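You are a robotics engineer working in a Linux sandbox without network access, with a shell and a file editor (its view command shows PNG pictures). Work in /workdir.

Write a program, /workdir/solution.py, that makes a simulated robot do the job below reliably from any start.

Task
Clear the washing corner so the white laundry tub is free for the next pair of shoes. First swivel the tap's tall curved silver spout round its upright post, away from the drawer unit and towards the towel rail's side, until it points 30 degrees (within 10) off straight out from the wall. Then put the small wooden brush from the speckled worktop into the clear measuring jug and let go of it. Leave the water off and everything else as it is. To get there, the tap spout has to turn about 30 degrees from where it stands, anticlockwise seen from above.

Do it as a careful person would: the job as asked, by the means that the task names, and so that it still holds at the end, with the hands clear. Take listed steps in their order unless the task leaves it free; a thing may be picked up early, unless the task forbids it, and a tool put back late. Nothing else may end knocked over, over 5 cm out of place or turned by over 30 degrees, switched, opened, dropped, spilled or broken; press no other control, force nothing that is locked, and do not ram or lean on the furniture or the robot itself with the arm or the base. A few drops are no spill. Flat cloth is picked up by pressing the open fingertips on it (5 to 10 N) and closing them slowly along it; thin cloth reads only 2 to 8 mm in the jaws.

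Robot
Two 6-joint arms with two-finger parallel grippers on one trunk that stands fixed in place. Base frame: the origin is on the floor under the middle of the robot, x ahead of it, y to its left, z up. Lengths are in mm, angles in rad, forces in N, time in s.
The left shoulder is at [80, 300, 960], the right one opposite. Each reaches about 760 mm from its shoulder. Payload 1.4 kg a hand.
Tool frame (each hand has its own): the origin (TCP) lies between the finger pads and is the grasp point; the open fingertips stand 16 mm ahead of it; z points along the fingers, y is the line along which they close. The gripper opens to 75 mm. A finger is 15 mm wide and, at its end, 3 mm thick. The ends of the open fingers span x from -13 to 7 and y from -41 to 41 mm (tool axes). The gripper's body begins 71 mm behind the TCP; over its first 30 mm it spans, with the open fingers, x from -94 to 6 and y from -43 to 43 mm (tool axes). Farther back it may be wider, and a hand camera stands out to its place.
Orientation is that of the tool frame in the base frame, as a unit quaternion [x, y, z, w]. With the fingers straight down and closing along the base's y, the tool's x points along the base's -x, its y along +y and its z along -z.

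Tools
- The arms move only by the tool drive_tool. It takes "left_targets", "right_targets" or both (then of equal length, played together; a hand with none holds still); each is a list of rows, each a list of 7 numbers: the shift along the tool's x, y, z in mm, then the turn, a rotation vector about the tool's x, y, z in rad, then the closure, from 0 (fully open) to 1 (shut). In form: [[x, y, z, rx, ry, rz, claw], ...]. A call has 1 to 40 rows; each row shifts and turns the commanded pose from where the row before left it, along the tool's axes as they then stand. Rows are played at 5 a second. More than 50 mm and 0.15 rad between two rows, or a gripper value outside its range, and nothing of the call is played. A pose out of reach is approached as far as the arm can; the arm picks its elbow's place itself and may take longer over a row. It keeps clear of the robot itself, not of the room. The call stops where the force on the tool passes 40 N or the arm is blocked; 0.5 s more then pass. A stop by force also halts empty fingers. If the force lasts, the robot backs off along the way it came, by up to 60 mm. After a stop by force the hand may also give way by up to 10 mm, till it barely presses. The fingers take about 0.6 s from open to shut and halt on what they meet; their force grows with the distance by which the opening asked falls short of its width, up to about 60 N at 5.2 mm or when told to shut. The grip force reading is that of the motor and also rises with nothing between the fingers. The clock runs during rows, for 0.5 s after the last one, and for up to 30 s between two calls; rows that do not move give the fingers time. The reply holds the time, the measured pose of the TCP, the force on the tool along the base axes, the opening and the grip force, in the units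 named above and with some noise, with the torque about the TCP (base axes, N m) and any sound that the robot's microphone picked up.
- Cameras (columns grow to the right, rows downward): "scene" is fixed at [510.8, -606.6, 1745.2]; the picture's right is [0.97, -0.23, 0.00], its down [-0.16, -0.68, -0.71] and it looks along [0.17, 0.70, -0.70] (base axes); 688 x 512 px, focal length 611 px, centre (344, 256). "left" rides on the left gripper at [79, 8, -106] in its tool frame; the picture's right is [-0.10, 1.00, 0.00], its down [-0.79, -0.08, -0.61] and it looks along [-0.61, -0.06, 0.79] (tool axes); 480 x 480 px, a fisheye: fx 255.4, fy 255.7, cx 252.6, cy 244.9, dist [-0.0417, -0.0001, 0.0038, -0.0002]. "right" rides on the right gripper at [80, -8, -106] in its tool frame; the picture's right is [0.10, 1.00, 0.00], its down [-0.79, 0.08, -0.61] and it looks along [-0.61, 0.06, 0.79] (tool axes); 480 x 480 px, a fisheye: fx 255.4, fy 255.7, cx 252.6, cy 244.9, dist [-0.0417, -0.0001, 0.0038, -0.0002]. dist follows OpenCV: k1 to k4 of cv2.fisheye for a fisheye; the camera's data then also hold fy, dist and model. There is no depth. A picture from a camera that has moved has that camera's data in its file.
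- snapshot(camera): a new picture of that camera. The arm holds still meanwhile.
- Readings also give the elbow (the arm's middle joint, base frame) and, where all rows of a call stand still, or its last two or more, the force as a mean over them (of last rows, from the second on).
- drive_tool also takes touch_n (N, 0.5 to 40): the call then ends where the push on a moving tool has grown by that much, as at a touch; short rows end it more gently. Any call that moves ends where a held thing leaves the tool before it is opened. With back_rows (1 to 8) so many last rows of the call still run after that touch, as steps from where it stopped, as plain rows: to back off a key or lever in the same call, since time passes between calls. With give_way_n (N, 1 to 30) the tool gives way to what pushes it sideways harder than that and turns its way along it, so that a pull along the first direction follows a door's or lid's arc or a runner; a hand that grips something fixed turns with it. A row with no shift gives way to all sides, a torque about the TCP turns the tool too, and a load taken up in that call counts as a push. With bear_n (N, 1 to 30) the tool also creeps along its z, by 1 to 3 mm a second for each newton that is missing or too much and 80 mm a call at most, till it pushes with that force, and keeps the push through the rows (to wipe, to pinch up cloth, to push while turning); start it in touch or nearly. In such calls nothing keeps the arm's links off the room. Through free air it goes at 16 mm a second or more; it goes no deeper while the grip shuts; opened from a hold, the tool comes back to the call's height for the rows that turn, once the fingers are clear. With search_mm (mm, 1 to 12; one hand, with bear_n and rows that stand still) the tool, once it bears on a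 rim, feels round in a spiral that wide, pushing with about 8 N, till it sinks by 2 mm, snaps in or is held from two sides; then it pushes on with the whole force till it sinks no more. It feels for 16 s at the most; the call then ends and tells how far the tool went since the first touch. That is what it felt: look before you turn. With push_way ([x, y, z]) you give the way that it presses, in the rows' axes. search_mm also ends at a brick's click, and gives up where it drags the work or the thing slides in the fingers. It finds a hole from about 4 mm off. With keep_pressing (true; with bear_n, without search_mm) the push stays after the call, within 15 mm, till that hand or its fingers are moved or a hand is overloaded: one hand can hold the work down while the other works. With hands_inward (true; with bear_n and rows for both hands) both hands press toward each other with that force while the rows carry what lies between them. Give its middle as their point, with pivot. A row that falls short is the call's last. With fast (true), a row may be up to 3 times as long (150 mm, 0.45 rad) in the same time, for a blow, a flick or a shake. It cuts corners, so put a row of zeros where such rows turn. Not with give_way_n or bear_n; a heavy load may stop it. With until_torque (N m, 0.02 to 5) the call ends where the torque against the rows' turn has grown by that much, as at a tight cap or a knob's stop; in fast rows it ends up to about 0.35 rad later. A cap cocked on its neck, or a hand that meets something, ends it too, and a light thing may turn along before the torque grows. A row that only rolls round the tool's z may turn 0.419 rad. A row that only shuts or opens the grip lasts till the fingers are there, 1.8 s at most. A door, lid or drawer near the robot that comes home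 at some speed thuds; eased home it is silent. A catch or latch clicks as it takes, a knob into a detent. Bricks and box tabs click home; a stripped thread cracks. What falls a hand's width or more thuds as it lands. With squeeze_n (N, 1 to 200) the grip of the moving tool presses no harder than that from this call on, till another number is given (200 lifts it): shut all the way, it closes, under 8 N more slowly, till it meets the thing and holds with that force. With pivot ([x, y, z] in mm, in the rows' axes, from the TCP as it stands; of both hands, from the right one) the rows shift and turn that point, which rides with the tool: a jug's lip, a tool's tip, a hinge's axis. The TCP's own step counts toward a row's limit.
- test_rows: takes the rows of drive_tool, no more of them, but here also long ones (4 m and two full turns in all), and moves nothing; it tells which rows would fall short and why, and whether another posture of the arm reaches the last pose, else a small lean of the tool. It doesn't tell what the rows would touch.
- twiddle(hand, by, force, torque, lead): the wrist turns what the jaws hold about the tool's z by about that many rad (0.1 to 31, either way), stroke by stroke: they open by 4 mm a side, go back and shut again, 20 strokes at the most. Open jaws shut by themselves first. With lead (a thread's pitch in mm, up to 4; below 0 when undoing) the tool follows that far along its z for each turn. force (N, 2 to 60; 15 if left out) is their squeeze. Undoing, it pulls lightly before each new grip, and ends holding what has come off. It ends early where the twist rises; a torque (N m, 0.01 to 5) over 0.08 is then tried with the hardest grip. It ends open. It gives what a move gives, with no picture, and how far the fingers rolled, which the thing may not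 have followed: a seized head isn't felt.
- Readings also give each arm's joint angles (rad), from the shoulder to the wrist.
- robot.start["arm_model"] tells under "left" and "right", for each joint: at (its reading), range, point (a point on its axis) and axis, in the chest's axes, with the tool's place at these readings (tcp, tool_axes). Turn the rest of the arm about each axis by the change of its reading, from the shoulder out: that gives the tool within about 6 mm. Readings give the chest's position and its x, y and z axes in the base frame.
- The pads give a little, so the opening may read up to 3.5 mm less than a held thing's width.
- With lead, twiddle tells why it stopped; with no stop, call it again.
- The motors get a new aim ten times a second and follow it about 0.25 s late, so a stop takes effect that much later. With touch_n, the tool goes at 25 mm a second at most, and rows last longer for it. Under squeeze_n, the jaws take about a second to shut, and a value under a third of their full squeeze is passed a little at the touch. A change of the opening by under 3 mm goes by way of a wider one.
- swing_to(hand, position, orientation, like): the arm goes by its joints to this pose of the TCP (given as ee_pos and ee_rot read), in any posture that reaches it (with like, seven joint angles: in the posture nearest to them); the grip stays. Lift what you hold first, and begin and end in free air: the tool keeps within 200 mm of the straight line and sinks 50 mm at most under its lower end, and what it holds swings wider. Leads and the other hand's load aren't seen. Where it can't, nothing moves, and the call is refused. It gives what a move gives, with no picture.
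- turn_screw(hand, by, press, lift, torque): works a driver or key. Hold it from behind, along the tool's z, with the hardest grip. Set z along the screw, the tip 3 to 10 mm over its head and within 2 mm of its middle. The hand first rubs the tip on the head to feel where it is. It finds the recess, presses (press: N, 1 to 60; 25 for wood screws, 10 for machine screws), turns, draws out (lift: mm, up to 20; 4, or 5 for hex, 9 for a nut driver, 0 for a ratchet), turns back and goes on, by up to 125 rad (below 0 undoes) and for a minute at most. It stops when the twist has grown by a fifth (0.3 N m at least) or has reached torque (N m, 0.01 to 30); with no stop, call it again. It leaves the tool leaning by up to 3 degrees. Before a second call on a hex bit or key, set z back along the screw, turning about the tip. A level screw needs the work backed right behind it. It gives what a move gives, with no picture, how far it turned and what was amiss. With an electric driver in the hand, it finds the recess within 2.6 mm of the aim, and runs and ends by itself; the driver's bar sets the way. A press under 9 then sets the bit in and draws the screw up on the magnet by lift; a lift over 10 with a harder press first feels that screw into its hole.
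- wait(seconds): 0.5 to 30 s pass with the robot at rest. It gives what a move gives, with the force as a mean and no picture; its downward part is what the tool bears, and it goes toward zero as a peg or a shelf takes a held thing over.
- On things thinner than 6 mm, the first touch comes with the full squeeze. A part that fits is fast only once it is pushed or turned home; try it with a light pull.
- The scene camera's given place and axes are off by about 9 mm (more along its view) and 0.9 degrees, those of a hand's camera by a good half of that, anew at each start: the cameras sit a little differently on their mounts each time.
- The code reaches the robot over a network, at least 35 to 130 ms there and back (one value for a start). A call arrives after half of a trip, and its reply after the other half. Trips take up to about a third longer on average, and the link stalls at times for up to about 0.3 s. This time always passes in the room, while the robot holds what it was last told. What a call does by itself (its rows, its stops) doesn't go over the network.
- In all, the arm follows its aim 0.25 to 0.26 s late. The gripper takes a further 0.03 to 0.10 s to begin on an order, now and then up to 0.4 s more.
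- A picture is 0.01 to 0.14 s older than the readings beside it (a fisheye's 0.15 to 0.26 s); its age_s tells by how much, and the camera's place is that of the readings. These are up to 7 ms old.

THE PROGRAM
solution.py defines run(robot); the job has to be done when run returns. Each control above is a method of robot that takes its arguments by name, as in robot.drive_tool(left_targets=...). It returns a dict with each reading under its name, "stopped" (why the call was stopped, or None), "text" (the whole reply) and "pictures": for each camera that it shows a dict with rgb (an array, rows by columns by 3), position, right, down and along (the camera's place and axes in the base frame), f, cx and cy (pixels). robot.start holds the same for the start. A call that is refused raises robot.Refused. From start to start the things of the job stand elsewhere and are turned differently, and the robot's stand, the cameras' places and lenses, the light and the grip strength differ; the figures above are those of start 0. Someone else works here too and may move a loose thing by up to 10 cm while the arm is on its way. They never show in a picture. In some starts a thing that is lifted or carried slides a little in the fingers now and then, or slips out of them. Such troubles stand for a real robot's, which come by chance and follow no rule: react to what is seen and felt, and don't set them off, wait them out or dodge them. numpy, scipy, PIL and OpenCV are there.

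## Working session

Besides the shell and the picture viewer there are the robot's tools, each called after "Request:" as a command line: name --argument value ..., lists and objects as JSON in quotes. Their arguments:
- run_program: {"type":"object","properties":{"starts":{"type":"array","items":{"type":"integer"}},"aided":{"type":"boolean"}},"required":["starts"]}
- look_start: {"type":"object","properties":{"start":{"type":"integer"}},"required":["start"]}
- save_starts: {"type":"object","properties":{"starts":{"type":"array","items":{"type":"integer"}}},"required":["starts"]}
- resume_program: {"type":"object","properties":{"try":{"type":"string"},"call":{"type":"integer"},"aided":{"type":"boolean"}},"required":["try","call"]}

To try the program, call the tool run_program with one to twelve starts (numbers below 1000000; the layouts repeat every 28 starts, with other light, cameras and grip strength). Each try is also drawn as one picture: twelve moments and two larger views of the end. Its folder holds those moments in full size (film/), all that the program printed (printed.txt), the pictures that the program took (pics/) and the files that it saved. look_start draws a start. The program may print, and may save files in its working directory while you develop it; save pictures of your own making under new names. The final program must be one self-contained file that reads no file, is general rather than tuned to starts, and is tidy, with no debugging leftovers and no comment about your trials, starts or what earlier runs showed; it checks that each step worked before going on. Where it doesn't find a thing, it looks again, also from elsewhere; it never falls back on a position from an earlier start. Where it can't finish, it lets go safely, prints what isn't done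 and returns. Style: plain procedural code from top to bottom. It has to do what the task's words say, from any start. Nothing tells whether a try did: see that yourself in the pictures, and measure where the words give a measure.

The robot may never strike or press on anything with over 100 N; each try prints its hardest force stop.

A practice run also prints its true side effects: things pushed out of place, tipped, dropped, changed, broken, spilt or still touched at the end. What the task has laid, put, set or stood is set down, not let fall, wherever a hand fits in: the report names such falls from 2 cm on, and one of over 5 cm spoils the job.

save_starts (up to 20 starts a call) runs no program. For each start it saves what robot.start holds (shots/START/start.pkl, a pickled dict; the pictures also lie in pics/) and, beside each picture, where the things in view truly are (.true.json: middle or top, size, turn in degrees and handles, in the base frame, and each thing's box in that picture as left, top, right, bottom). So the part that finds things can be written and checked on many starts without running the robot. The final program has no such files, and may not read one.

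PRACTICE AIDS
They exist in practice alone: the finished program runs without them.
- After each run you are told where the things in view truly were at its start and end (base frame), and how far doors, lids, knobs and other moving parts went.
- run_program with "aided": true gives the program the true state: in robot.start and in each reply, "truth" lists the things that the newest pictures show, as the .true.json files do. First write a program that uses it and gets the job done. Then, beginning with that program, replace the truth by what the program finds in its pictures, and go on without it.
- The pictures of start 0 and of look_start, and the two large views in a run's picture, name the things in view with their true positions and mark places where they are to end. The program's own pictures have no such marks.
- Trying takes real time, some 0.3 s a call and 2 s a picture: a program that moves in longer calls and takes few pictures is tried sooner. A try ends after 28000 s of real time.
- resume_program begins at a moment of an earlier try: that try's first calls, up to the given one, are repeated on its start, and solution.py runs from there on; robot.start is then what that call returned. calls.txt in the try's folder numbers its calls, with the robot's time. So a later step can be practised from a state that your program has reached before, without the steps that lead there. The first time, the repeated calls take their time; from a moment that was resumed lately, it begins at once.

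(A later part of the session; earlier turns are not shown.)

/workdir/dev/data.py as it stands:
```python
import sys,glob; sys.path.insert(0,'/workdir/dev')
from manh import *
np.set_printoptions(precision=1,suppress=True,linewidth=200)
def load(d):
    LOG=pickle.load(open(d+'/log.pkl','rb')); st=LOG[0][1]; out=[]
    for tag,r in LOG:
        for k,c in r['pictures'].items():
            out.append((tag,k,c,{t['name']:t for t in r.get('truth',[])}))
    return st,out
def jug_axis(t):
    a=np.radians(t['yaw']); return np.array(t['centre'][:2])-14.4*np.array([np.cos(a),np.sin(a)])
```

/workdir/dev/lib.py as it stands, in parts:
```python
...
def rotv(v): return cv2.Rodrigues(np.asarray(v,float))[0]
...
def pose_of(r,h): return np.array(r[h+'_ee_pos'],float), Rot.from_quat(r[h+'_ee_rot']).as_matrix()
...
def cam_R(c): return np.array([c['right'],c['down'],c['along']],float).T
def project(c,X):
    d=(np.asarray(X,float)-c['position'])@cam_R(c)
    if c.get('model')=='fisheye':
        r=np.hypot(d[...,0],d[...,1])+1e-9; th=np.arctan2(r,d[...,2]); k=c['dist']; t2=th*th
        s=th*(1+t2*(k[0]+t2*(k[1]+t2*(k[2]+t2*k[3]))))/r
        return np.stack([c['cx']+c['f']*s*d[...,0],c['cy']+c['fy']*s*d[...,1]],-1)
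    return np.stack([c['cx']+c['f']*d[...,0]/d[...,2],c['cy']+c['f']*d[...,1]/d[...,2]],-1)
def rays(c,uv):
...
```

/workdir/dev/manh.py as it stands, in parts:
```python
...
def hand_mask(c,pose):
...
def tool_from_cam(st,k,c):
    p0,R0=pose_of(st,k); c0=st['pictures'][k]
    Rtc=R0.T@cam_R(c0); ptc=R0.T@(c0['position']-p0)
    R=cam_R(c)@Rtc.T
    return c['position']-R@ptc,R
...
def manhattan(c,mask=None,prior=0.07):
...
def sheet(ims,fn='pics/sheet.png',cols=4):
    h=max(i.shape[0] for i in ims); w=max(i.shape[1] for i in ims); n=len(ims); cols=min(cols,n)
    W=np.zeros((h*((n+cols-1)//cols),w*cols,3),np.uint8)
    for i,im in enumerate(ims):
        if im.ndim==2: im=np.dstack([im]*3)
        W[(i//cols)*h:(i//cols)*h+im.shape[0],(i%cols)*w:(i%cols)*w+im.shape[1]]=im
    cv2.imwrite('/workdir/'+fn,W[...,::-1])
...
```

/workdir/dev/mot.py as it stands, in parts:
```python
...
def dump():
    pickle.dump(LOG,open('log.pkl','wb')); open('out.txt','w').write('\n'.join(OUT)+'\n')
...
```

View /workdir/pics/sheet.png

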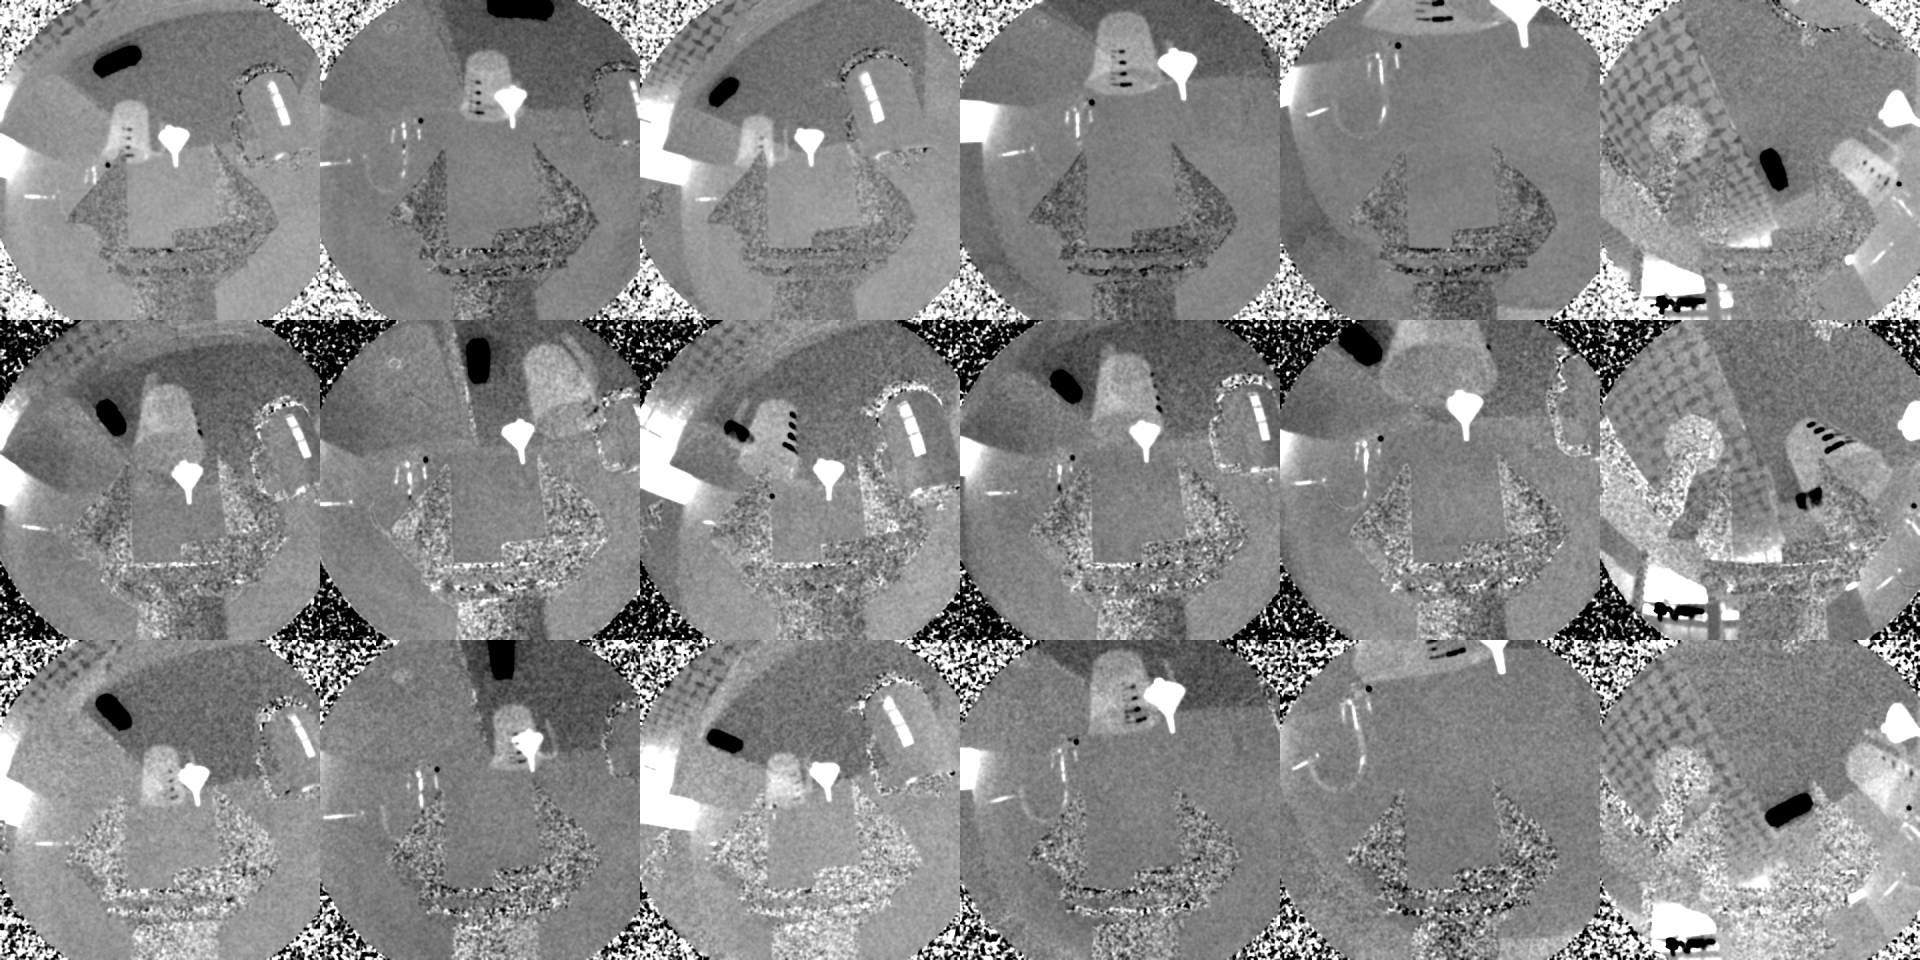

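```bash
cd /workdir; cat > dev/percep.py <<'E'
from data import *
from scipy.ndimage import map_coordinates
TOP=870.
def corrected(st,k,c):
    c=dict(c)
    if k=='scene':
        w=manhattan(c,None,0.015)[0]; c['mask']=np.zeros(c['rgb'].shape[:2],np.uint8); piv=c['position']
    else:
        ps=tool_from_cam(st,k,c); c['mask']=hand_mask(c,ps); w=manhattan(c,c['mask'])[0]; piv=ps[0]; c['tool']=(ps[0],rotv(w)@ps[1])
    c['right'],c['down'],c['along']=(rotv(w)@cam_R(c)).T; c['position']=piv+rotv(w)@(c['position']-piv); c['w']=w
    return c
def chroma(c):
    f=cv2.GaussianBlur(c['rgb'].astype(np.float32),(0,0),1.0)+3
    l=np.log(f); ok=(f.min(2)>50)&(f.max(2)<252)
    t=l[...,1]-l[...,0]; y=(l[...,0]+l[...,1])/2-l[...,2]
    return t-np.median(t[ok]),y-np.median(y[ok]),f
def tint(c):
    t,y,f=chroma(c)
    bad=(f.min(2)<45)|(f.max(2)>256)|(np.abs(y)>0.12)|(t>0.12)
    bad=cv2.dilate(cv2.morphologyEx(bad.astype(np.uint8),cv2.MORPH_OPEN,np.ones((3,3),np.uint8)),np.ones((7,7),np.uint8))
    T=(cv2.medianBlur(np.clip(128+t*1000,0,255).astype(np.uint8),5).astype(np.float32)-128)/1000
    T[bad>0]=np.nan
    return T
def sample(img,uv):
    sh=uv.shape[:-1]; uv=uv.reshape(-1,2)
    return map_coordinates(img,[uv[:,1],uv[:,0]],order=1,cval=np.nan).reshape(sh)
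def jug_outline(c,B,g,r0=47,r1=58,H=145):
    """B (n,3) foot centres; g growth mm -> (n,m,3)"""
    d=c['position']-B; dist=np.hypot(d[:,0],d[:,1]); a0=np.arctan2(d[:,1],d[:,0])
    pt=np.arccos(np.clip((r0+(r1-r0)*d[:,2]/H)/dist,0,1))[:,None]
    s=np.linspace(0.05,0.95,12)[None]; o=np.ones_like(s)
    ang=np.concatenate([pt*o,-pt*o,pt*(2*s-1),pt+(2*np.pi-2*pt)*s],1)+a0[:,None]
    h=np.concatenate([s,s,0*o,o],1); r=r0+(r1-r0)*h+g
    z=h*H+g*np.concatenate([0*o,0*o,-o,o],1)*0.7
    return B[:,None]+np.stack([r*np.cos(ang),r*np.sin(ang),z+0*ang],-1)
def jug_score(c,B,gs,**k):
    T=c.setdefault('T',None)
    if T is None: T=c['T']=tint(c)
    out=0
    for g in gs:
        d=sample(T,project(c,jug_outline(c,B,-g,**k)))-sample(T,project(c,jug_outline(c,B,g,**k)))
        out=out+np.nan_to_num(np.clip(d,-0.025,0.025)).mean(1)
    return out/len(gs)*1000
def grid(cen,half,step):
    ax=[np.arange(-h,h+1e-6,step) if h else [0.] for h in half]
    return np.stack(np.meshgrid(*ax,indexing='ij'),-1).reshape(-1,len(half))+cen
def find_jug(cs,dz=0,**k):
    B=grid([720,200,TOP],[260,320,0],8); s=sum(jug_score(c,B,(6,12),**k) for c in cs)/len(cs); b=B[s.argmax()]
    second=s[np.linalg.norm(B-b,axis=1)>60].max(); first=s.max()
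    for half,step,gs in ((12,3,(3,5,8)),(3,1,(2,3,4,6))):
        B=grid(b,[half,half,half if dz else 0],step); s=sum(jug_score(c,B,gs,**k) for c in cs)/len(cs); b=B[s.argmax()]
    return b,first,second,s.max()
if __name__=='__main__':
    D={}
    for s in (35,2,10,18,13,19):
        st,P=load(f'runs/007_start{s}')
        D[s]=[(tag,k,corrected(st,k,c),T) for tag,k,c,T in P]
    pickle.dump(D,open('dev/D.pkl','wb'))
    for s,P in D.items():
        o=[]
        for tag,k,c,T in P:
            if tag in('L1','L2','L3','J1','S'):
                b,f,sec,fin=find_jug([c]); o+=[tag,b[:2]-jug_axis(T['measuring jug']),'%.0f/%.0f'%(f,sec)]
        print(s,*o)
    best=[]
    for r0 in (42,45,48,51):
      for r1 in (55,57,59,61):
        tot=0
        for s,P in D.items():
          for tag,k,c,T in P:
            if tag in('L1','J1'):
                B=grid([*jug_axis(T['measuring jug']),TOP],[10,10,10],2.5); tot+=jug_score(c,B,(2,4),r0=r0,r1=r1).max()
        best.append((round(tot,1),r0,r1))
    print(sorted(best)[-4:])
E
time python3 dev/percep.py
```

```text
35 L1 [-8.5  2.6] 21/7 L2 [-2.5  3.6] 16/6 L3 [-6.5  6.6] 20/10 S [4.5 4.6] 22/6 J1 [-2.5  1.6] 19/6
2 L1 [12.4 -8.6] 15/9 L2 [ 8.4 11.4] 17/9 L3 [ 14.4 -10.6] 14/8 S [21.4 -9.6] 11/9 J1 [10.4 -4.6] 12/8
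10 L1 [-2.3  1.4] 18/8 L2 [1.7 1.4] 19/9 L3 [-1.3 -1.6] 17/6 S [-16.3 -13.6] 19/6 J1 [3.7 0.4] 19/9
18 L1 [-0.4 -7.7] 19/8 L2 [-5.4 -9.7] 16/8 L3 [ 3.6 -0.7] 13/6 S [ 4.6 10.3] 21/8 J1 [-0.4 -2.7] 18/7
13 L1 [-6.5  2.4] 17/7 L2 [ 2.5 -0.6] 17/7 L3 [-7.5  6.4] 19/9 S [ 6.5 -3.6] 17/8 J1 [-3.5 -0.6] 18/8
19 L1 [-1.7 -5.8] 20/8 L2 [2.3 1.2] 18/9 L3 [-1.7 -2.8] 16/7 S [-12.7   5.2] 19/9 J1 [-11.7  -8.8] 19/8
[(np.float32(169.1), 51, 59), (np.float32(169.1), 51, 61), (np.float32(169.5), 48, 61), (np.float32(171.8), 48, 59)]
real	0m13.649s
user	0m13.171s
sys	0m0.747s
```

```bash
cd /workdir; cat > dev/tips.py <<'E'
from percep import *
def tips(c,pose,X):
    g=cv2.cvtColor(c['rgb'],cv2.COLOR_RGB2GRAY); out=[]
    for s in (-1,1):
        u=project(c,pose[0]+pose[1]@(X*[1,s,1])); x0,y0=(u-[25,25]).astype(int)
        w=cv2.resize(g[y0:y0+60,x0:x0+50],None,fx=4,fy=4,interpolation=cv2.INTER_CUBIC)
        lo,hi=np.percentile(w,[4,70])
        n,lab,stt,_=cv2.connectedComponentsWithStats((w<(lo+hi)/2).astype(np.uint8))
        k=1+np.argmax([(lab[-1]==i).sum() for i in range(1,n)])
        ys,xs=np.nonzero(lab==k); top=ys<=ys.min()+6
        out.append([x0+(xs[top].mean()+.5)/4-.5,y0+(ys.min()+.5)/4-.5])
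    return np.array(out)
def tip_points(c,pose,uv,half=39.0):
    d=rays(c,uv)@pose[1]; o=(c['position']-pose[0])@pose[1]
    A=np.c_[-d[0],d[1]]; t=np.linalg.lstsq(A,[0,2*half,0],rcond=None)[0]
    P=o+t[:,None]*d
    return P.mean(0),P[1]-P[0]
if __name__=='__main__':
  for h in ('left','right'):
    M=[];ims=[]
    for s in range(40):
        st=pickle.load(open(f'shots/{s}/start.pkl','rb')); c=st['pictures'][h]; ps=pose_of(st,h)
        uv=tips(c,ps,np.array([7,39,16.])); m,d=tip_points(c,ps,uv); M.append(np.r_[m,d])
    M=np.array(M); print(h,np.median(M,0),M.std(0),np.abs(M-np.median(M,0)).max(0))
  D=pickle.load(open('dev/D.pkl','rb'))
  for s,P in D.items():
    st=pickle.load(open(f'shots/{s}/start.pkl','rb')); o=[]
    for tag,k,c,T in load(f'runs/007_start{s}')[1]:
        if k=='left' and tag in('start','L1','L2','L3','J1'):
            ps=tool_from_cam(st,k,c); o+=[tip_points(c,ps,tips(c,ps,np.array([7,39,16.])))[0]]
    print(s,*o)
E
python3 dev/tips.py
```

```text
left [ 4.2  1.8 16.8  0.  78.   0. ] [ 7.5  3.3 12.3  0.8  0.   0.5] [22.6  7.6 42.3  2.2  0.1  1.3]
right [ 6.   0.4 13.2  0.2 78.   0.1] [4.5 4.1 5.6 0.4 0.  0.2] [11.3  8.6 13.2  1.   0.   0.6]
35 [ 5.6 -0.2 15.9] [ 5.4 -0.1 15.7] [ 5.4 -0.1 15.7] [13.  -1.6 18.7] [ 8.5 -1.1 12. ]
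2 [1.6 9.1 6.4] [ 9.1 -2.7 -9.6] [-4.9  2.9  8.3] [-3.9  2.3  6.5] [-4.6  2.9  8.4]
10 [ 5.6  0.  15.2] [ 5.9  0.2 14.8] [ 5.9  0.2 14.8] [ 6.   0.2 14.9] [ 5.9  0.2 14.6]
18 [12.1  4.1 15.8] [12.2  4.1 15.7] [12.1  4.1 15.8] [12.3  4.1 15.8] [12.2  4.2 15.6]
13 [-7.7  6.2 41.6] [ 7.2 -0.9 14.4] [ 7.1 -0.8 14.4] [ 7.3 -0.8 14.6] [ 7.1 -0.9 14.4]
19 [ 3.  -4.6 16.4] [ 4.7 -4.8 13. ] [ 4.6 -4.7 13. ] [ 4.6 -4.8 13.2] [ 4.5 -4.8 13.1]
```

```bash
cd /workdir
cat > dev/brush.py <<'E'
from percep import *
from tips import tips,tip_points
def mount_shift(st,k,cs):
    c=dict(cs[0]); c['rgb']=np.max([x['rgb'] for x in cs],0); ps=tool_from_cam(st,k,c)
    return np.array([6,0,14.])-tip_points(c,ps,tips(c,ps,np.array([7,39,16.])))[0]
def brush_pts(P=(12,15,44,13)):
    rc,hw,bl,bw=P; a=np.linspace(0,np.pi/2,5); out=[]
    for sx in(-1,1):
        for sy in(-1,1):
            for z,ins in((-15.5,2),(-13,0),(-15.5+hw,0)):
                out+=[[sx*(50-rc+(rc-ins)*np.cos(t)),sy*(17-rc+(rc-ins)*np.sin(t)),z] for t in a]
            out+=[[sx*bl,sy*(bw-5),15.5],[sx*(bl-5),sy*bw,15.5]]
    return np.array(out)
def brush_mask(c,thr=0.3):
    t,y,f=chroma(c)
    m=((y>thr)&(t<0.05)&(f[...,0]-f[...,2]>8)).astype(np.uint8)
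    return cv2.morphologyEx(cv2.morphologyEx(m,cv2.MORPH_OPEN,np.ones((3,3),np.uint8)),cv2.MORPH_CLOSE,np.ones((5,5),np.uint8))
DIRS=np.stack([np.cos(np.arange(24)*np.pi/12),np.sin(np.arange(24)*np.pi/12)])
def blob(c):
    n,lab,s,_=cv2.connectedComponentsWithStats(brush_mask(c)); k=1+s[1:,4].argmax()
    return np.argwhere(lab==k)[:,::-1].astype(float)
def fit(cs,x0,P=(12,15,44,13),grow=0.5,freez=True):
    M=brush_pts(P); S=[(c.setdefault('blob',None) if c.get('blob') is not None else blob(c)) for c in cs]
    for c,b in zip(cs,S): c['blob']=b
    S=[(b@DIRS).max(0) for b in S]
    def res(x):
        X=M@rotv([0,0,x[3]]).T+x[:3]
        return np.r_[np.concatenate([(project(c,X)@DIRS).max(0)+grow-s for c,s in zip(cs,S)]),(x[2]-885.5)*(0.05 if freez else 10)]
    r=least_squares(res,x0,loss='soft_l1',x_scale=[1,1,1,0.02]); return r.x,r.fun
def prepared(d):
    st,P=load(d); L=[c for tag,k,c,T in P if k=='left' and (tag in('L1','L2','L3'))]
    sh=mount_shift(st,'left',L); R_=[c for tag,k,c,T in P if k=='right' and tag in('T1','T2','T3')]; shr=mount_shift(st,'right',R_)
    out=[]
    for tag,k,c,T in P:
        c=corrected(st,k,c)
        if k!='scene': c['position']=c['position']+c['tool'][1]@(sh if k=='left' else shr)
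        out.append((tag,k,c,T))
    return out,sh,shr
if __name__=='__main__':
    D={}
    for s in (35,2,10,18,13,19):
        D[s],sh,shr=prepared(f'runs/007_start{s}'); print(s,'mount',sh,shr)
    pickle.dump(D,open('dev/D.pkl','wb'))
    for s,P in D.items():
        o=[];V={tag:(c,T) for tag,k,c,T in P if k=='left'}
        t=V['L1'][1]['suede brush']; x0=np.r_[t['centre'],np.radians(t['yaw'])]
        for tags in (['L1'],['L3'],['L5'],['L1','L3']):
            x,f=fit([V[g][0] for g in tags],x0); o+=[tags[0] if len(tags)==1 else 'both',(x-x0)*[1,1,1,57.3],'%.1f'%f.std()]
        print(s,*o)
        o=[]
        for tags in (['L1'],['L2'],['J1'],['L1','L2','L3']):
            b,*_=find_jug([V[g][0] for g in tags],dz=1,r0=48.5,r1=59.5); o+=[b-[*jug_axis(V['L1'][1]['measuring jug']),TOP]]
        print('   jug',*o)
E
python3 dev/brush.py
```

```text
35 mount [ 0.5  0.1 -1.9] [-4.1 -1.4  8.2]
2 mount [10.8 -2.9  5.5] [ 4.4 -2.3 -1.5]
10 mount [ 0.1 -0.2 -0.7] [ 4.1  1.9 -8.8]
18 mount [-6.2 -4.2 -1.9] [ 1.9 -3.1  2. ]
13 mount [-1.1  0.8 -0.4] [-0.6 -2.5 -0.8]
19 mount [1.3 4.7 1. ] [-0.5  0.4  7.7]
35 L1 [ 13.6 -10.7 -29.1  -2.7] 0.8 L3 [ 21.5 -41.4 -45.6  -1.4] 0.6 L5 [  2.8 -23.2 -35.7  -0.2] 0.7 both [  8.2  -7.1 -19.1  -0.1] 1.4
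   jug [-1.5 -1.4 -4. ] [ 8.5  3.6 -7. ] [ 3.5 -1.4 -6. ] [-3.5  1.6 -1. ]
2 L1 [ 18.2 -24.9 -33.1   1.9] 0.9 L3 [ 16.3 -36.9 -30.4   0.8] 0.8 L5 [  6.2 -18.7 -24.3  -0.8] 1.0 both [  9.4 -17.8 -17.9  -0.6] 1.2
   jug [ 5.4 -8.6 -8. ] [ 1.4  8.4 -3. ] [ 4.4 -5.6 -3. ] [-5.6  3.4  5. ]
10 L1 [ 40.6 -15.7 -40.4   0.9] 0.7 L3 [ 37.5 -46.6 -34.7   2. ] 0.6 L5 [ 19.4 -25.8 -29.    0.8] 0.9 both [ 0.7 -1.6  1.  -5.2] 2.0
   jug [ 3.7  1.4 -3. ] [ 8.7  5.4 -3. ] [ 6.7 -0.6 -1. ] [-0.3  0.4  1. ]
18 L1 [ 22.8 -34.4 -17.1   0.2] 0.6 L3 [ 238.3 -414.7 -310.2  -31.9] 3.1 L5 [-796.  -304.4  155.1 -130.1] 1.7 both [ 35.7 -47.3 -34.8  -0.8] 5.8
   jug [  2.6 -12.7  11. ] [ -3.4 -14.7  15. ] [ 1.6 -7.7 15. ] [  1.6 -12.7  11. ]
13 L1 [ 20.8 -18.2 -42.8   2. ] 1.0 L3 [ 18.3 -40.3 -42.5   0.2] 1.1 L5 [  5.6 -18.5 -28.6   2.5] 1.3 both [  8.5  -8.8 -21.3  -0.4] 1.7
   jug [  8.5  -2.6 -10. ] [9.5 1.4 0. ] [ 4.5 -2.6 -6. ] [-0.5  1.4  0. ]
19 L1 [ 12.9  -4.5 -27.7  -2. ] 0.7 L3 [ 17.1 -18.6 -32.8   0.1] 0.6 L5 [  0.9  -7.6 -22.5   0.2] 1.1 both [  8.2  -4.1 -17.6  -1.4] 1.3
   jug [ 4.3 -1.8 -5. ] [ 5.3  7.2 -2. ] [-4.7 -5.8 -6. ] [0.3 2.2 0. ]
```

```bash
cd /workdir; cat > dev/v.py <<'E'
from brush import *
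D=pickle.load(open('dev/D.pkl','rb')); ims=[]
for s,tag in ((35,'L1'),(35,'L5'),(13,'L1'),(13,'L5'),(19,'L1'),(19,'L5'),(10,'L2'),(2,'L5')):
    c,T=[(c,T) for t,k,c,T in D[s] if t==tag][0]; t=T['suede brush']
    X=brush_pts()@rotv([0,0,np.radians(t['yaw'])]).T+t['centre']; u=project(c,X); m=u.mean(0); k=3.4
    M=np.array([[k,0,200-k*m[0]],[0,k,200-k*m[1]]])
    im=cv2.warpAffine(c['rgb'],M,(400,400),flags=cv2.INTER_CUBIC); mk=cv2.warpAffine(brush_mask(c)*255,M,(400,400))
    cv2.drawContours(im,cv2.findContours((mk>127).astype(np.uint8),cv2.RETR_LIST,cv2.CHAIN_APPROX_NONE)[0],-1,(0,255,255),1)
    cv2.polylines(im,[cv2.convexHull((u@M[:,:2].T+M[:,2]).astype(np.int32))],True,(255,0,0),1); ims.append(im)
sheet(ims)
E
rm pics/sheet.png; python3 dev/v.py
```

```text
(no output)
```

View /workdir/pics/sheet.png

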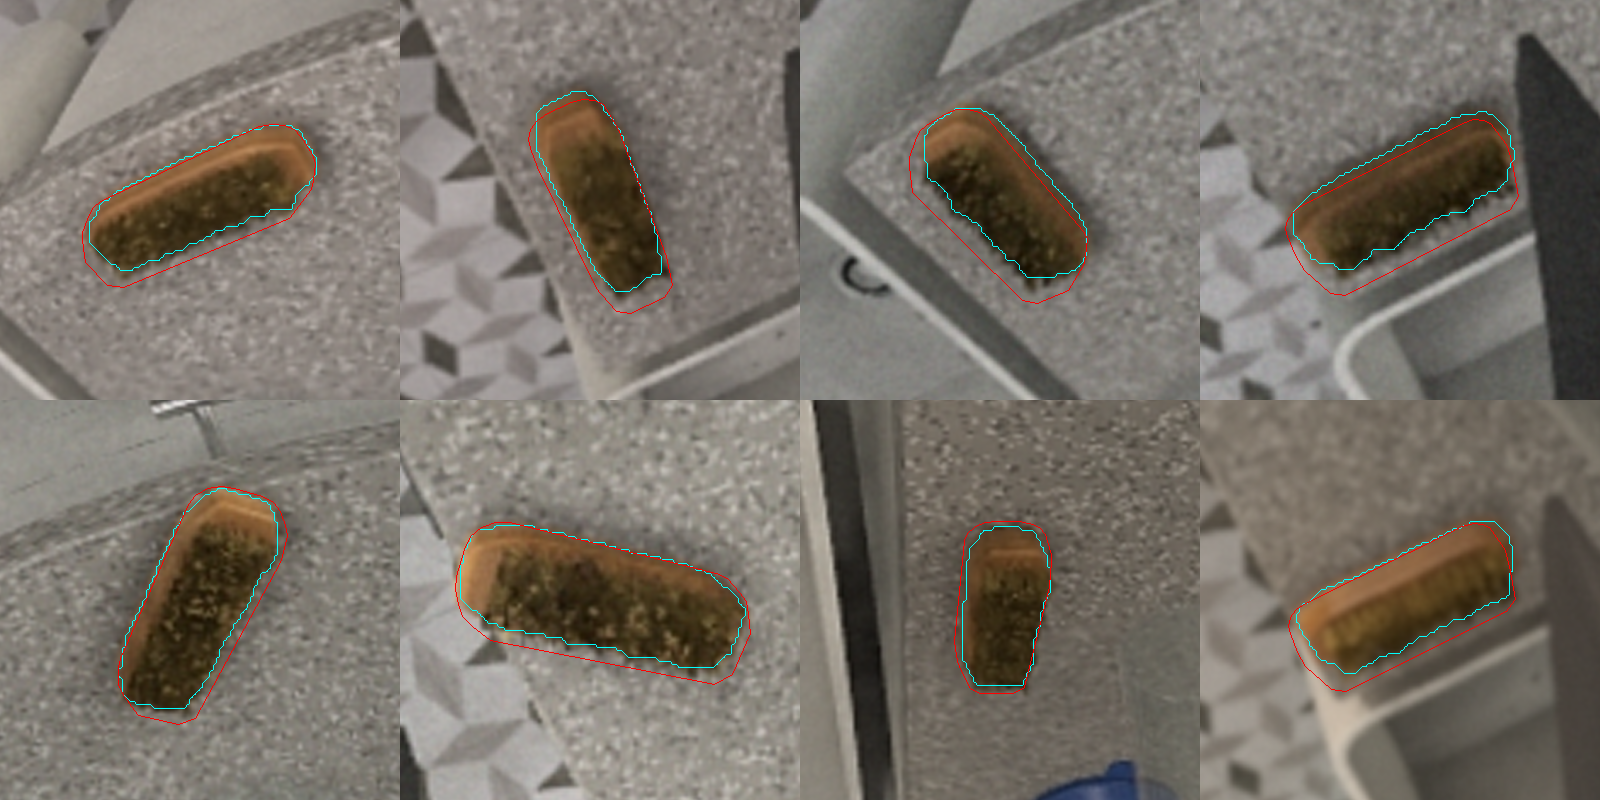

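```bash
cd /workdir; cat > dev/bcal.py <<'E'
from brush import *
def brush_mask2(c):
    t,y,f=chroma(c)
    ok=(f.min(2)>50)&(f.max(2)<252); w=np.median((f[...,:2].mean(2)/f[...,2])[ok])
    d=f[...,:2].mean(2)-w*f[...,2]
    m=((y>0.17)&(t<0.05)&(d>0.09*np.median(f[ok]))).astype(np.uint8)
    return cv2.morphologyEx(cv2.morphologyEx(m,cv2.MORPH_CLOSE,np.ones((3,3),np.uint8)),cv2.MORPH_OPEN,np.ones((3,3),np.uint8))
def blob2(c):
    n,lab,s,_=cv2.connectedComponentsWithStats(brush_mask2(c)); k=1+s[1:,4].argmax()
    return np.argwhere(lab==k)[:,::-1].astype(float)
def pts(P):
    L,we,xs,zb,zt,bl,bw,bt,xm=P
    q=[[x,y,z] for z in(zb,zt) for x,y in((L,we*0.55),(xs,we),(xm,17))]+[[bl,bw,bt]]
    q=np.array(q); return np.concatenate([q*[a,b,1] for a in(-1,1) for b in(-1,1)])-[0,0,15.5]
D=pickle.load(open('dev/D.pkl','rb')); V=[]
for s,P in D.items():
    for tag,k,c,T in P:
        if tag in('L1','L3','L5','L6','start') and k=='left' and s!=18 and tag!='start':
            b=blob2(c)
            if b.min()<3 or b.max()>476 or c['mask'][b[:,1].astype(int),b[:,0].astype(int)].any(): continue
            t=T['suede brush']; V.append((c,(b@DIRS).max(0)+0.5,np.r_[t['centre'][:2],885.5,np.radians(t['yaw'])]))
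for d in ('runs/004_start31','runs/005_start0'):
    st,P=load(d); L=[c for tag,k,c,T in P if k=='left']; sh=mount_shift(st,'left',L[:3] if '004' in d else L[:1]); print(sh)
    for tag,k,c,T in P:
        if k=='left' and 'suede brush' in T and T['suede brush']['centre'][2]==885 and T['suede brush']['centre'][0]==520 and tag!='start':
            c=corrected(st,k,c); c['position']=c['position']+c['tool'][1]@sh; t=T['suede brush']
            V.append((c,(blob2(c)@DIRS).max(0)+0.5,np.r_[t['centre'][:2],885.5,np.radians(t['yaw'])]))
print(len(V))
P0=np.array([50,14,45,1,14,40,12,29,20.])
def res(x):
    M=pts(x[:9]); out=[(x[:9]-P0)*0.3]
    for i,(c,s,x0) in enumerate(V):
        e=x[9+4*i:13+4*i]; X=M@rotv([0,0,x0[3]+e[3]/57.3]).T+x0[:3]+e[:3]
        out+=[(project(c,X)@DIRS).max(0)-s,e/5]
    return np.concatenate(out)
r=least_squares(res,np.r_[P0,np.zeros(4*len(V))],loss='soft_l1',max_nfev=30)
print(r.x[:9],r.fun.std()); print(r.x[9:].reshape(-1,4).T)
E
python3 dev/bcal.py
cat > dev/v.py <<'E'
from brush import *
D=pickle.load(open('dev/D.pkl','rb')); ims=[]
def spout(piv,th):
    a=np.linspace(0,np.pi,20); zc=1135
    rz=np.r_[np.c_[np.zeros(8),np.linspace(960,zc,8)],np.c_[95-95*np.cos(a),zc+95*np.sin(a)],np.c_[np.full(5,190),np.linspace(zc,1075,5)]]
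    return np.c_[piv[0]-rz[:,0]*np.cos(th),piv[1]-rz[:,0]*np.sin(th),rz[:,1]]
for s,tag in ((35,'T1'),(35,'T2'),(35,'T3'),(35,'T2b'),(2,'T2'),(2,'T3'),(2,'Tout'),(2,'T3b')):
    c,T=[(c,T) for t,k,c,T in D[s] if t==tag][0]; t=T['tap spout']; im=c['rgb'].copy()
    for u in project(c,spout(t['pivot'],np.radians(t['now']))): cv2.circle(im,tuple(np.round(u).astype(int)),1,(255,0,0),-1)
    ims.append(im[:340])
sheet(ims)
E
rm pics/sheet.png; python3 dev/v.py
```

```text
[-1.9  3.1 10.7]
[ 24.4  -1.  -45.1]
17
[49.1 16.1 37.9 -0.7 18.1 37.4 12.5 29.1 20.7] 0.6893403596233015
[[ -1.4   1.4   1.1  -2.3  -1.3   0.8  -0.5  -1.8   0.5   1.3  -2.    1.8   0.1  -0.1   1.4   1.1 -41.9]
 [  2.1   0.7   1.9  -4.    2.5   2.1  -3.9   2.3   2.6  -1.4  -1.    4.3   1.1  -1.   -1.3   0.   -8.1]
 [ -0.2  -5.4  -4.2   1.5   2.5  -0.8   3.7  -1.7  -4.1  -9.3   0.9   1.4  -2.4   4.4   2.3   3.   25.8]
 [ -1.4  -2.1  -0.6   1.2   1.3   1.3   1.7   1.1   0.2   0.8  -2.1   0.5   0.4  -1.1   0.7  -0.1   0.2]]
```

View /workdir/pics/sheet.png

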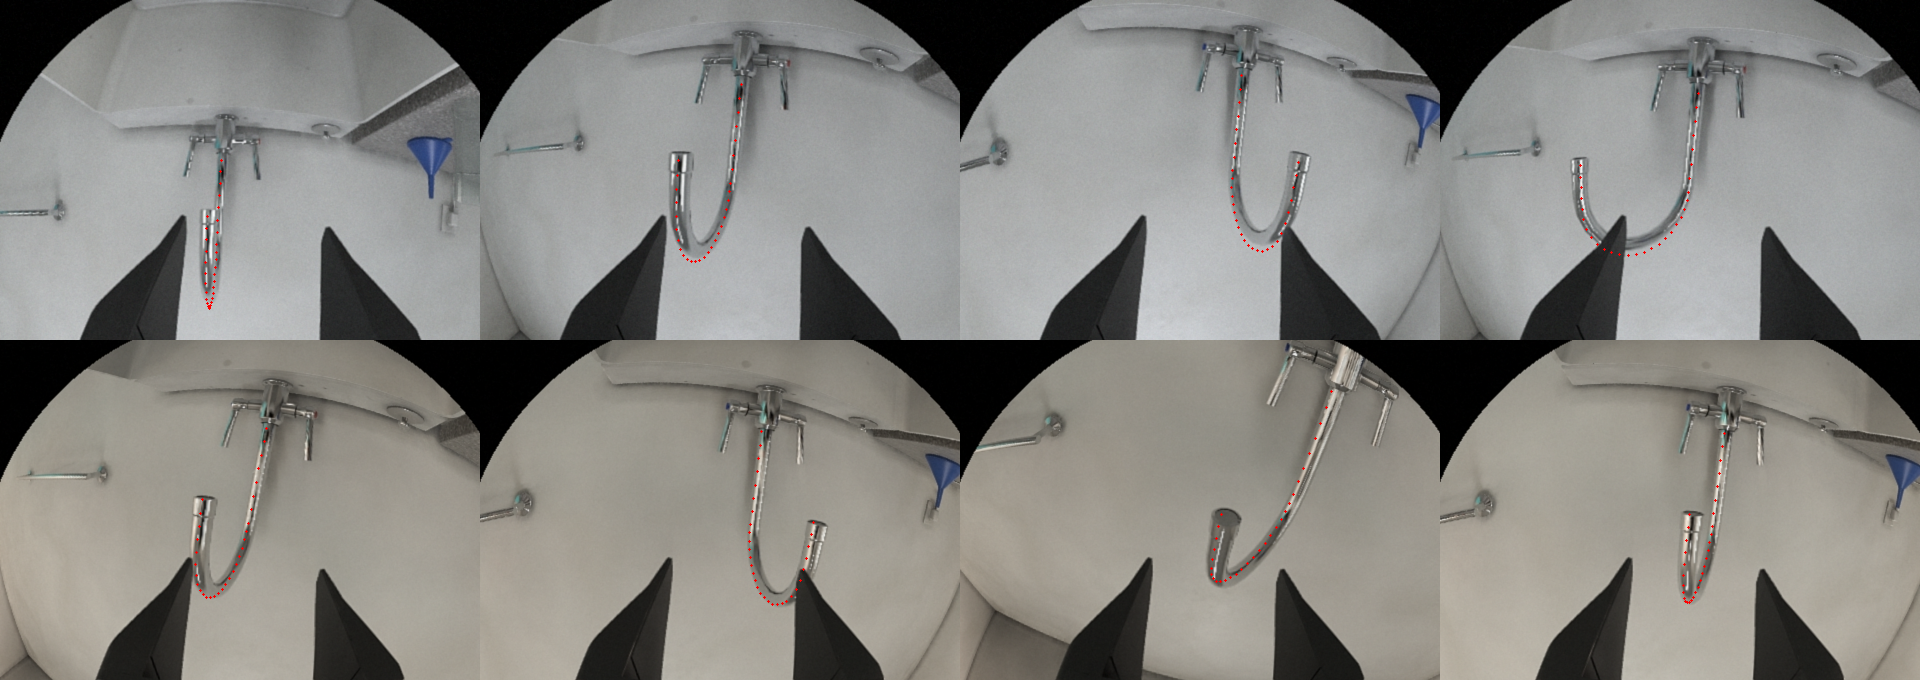

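```bash
cd /workdir; ls; ls dev runs; wc -l dev/*.py
```

```text
dev
pics
runs
shots
solution.py
start0
dev:
D.pkl
bcal.py
brush.py
cues.py
data.py
e1.py
e2.py
e3.py
e4.py
g.py
lib.py
m2.py
manh.py
mot.py
percep.py
reach.py
sheet.py
summ.py
tips.py
truecam.py
v.py

runs:
003_start0
004_start31
005_start0
006_start31
006_start32
007_start10
007_start13
007_start18
007_start19
007_start2
007_start35
   37 dev/bcal.py
   53 dev/brush.py
   20 dev/cues.py
   11 dev/data.py
   21 dev/e1.py
   39 dev/e2.py
   36 dev/e3.py
   48 dev/e4.py
   17 dev/g.py
   57 dev/lib.py
   15 dev/m2.py
   78 dev/manh.py
   46 dev/mot.py
   74 dev/percep.py
   28 dev/reach.py
   10 dev/sheet.py
   20 dev/summ.py
   31 dev/tips.py
   23 dev/truecam.py
   11 dev/v.py
  675 total
```

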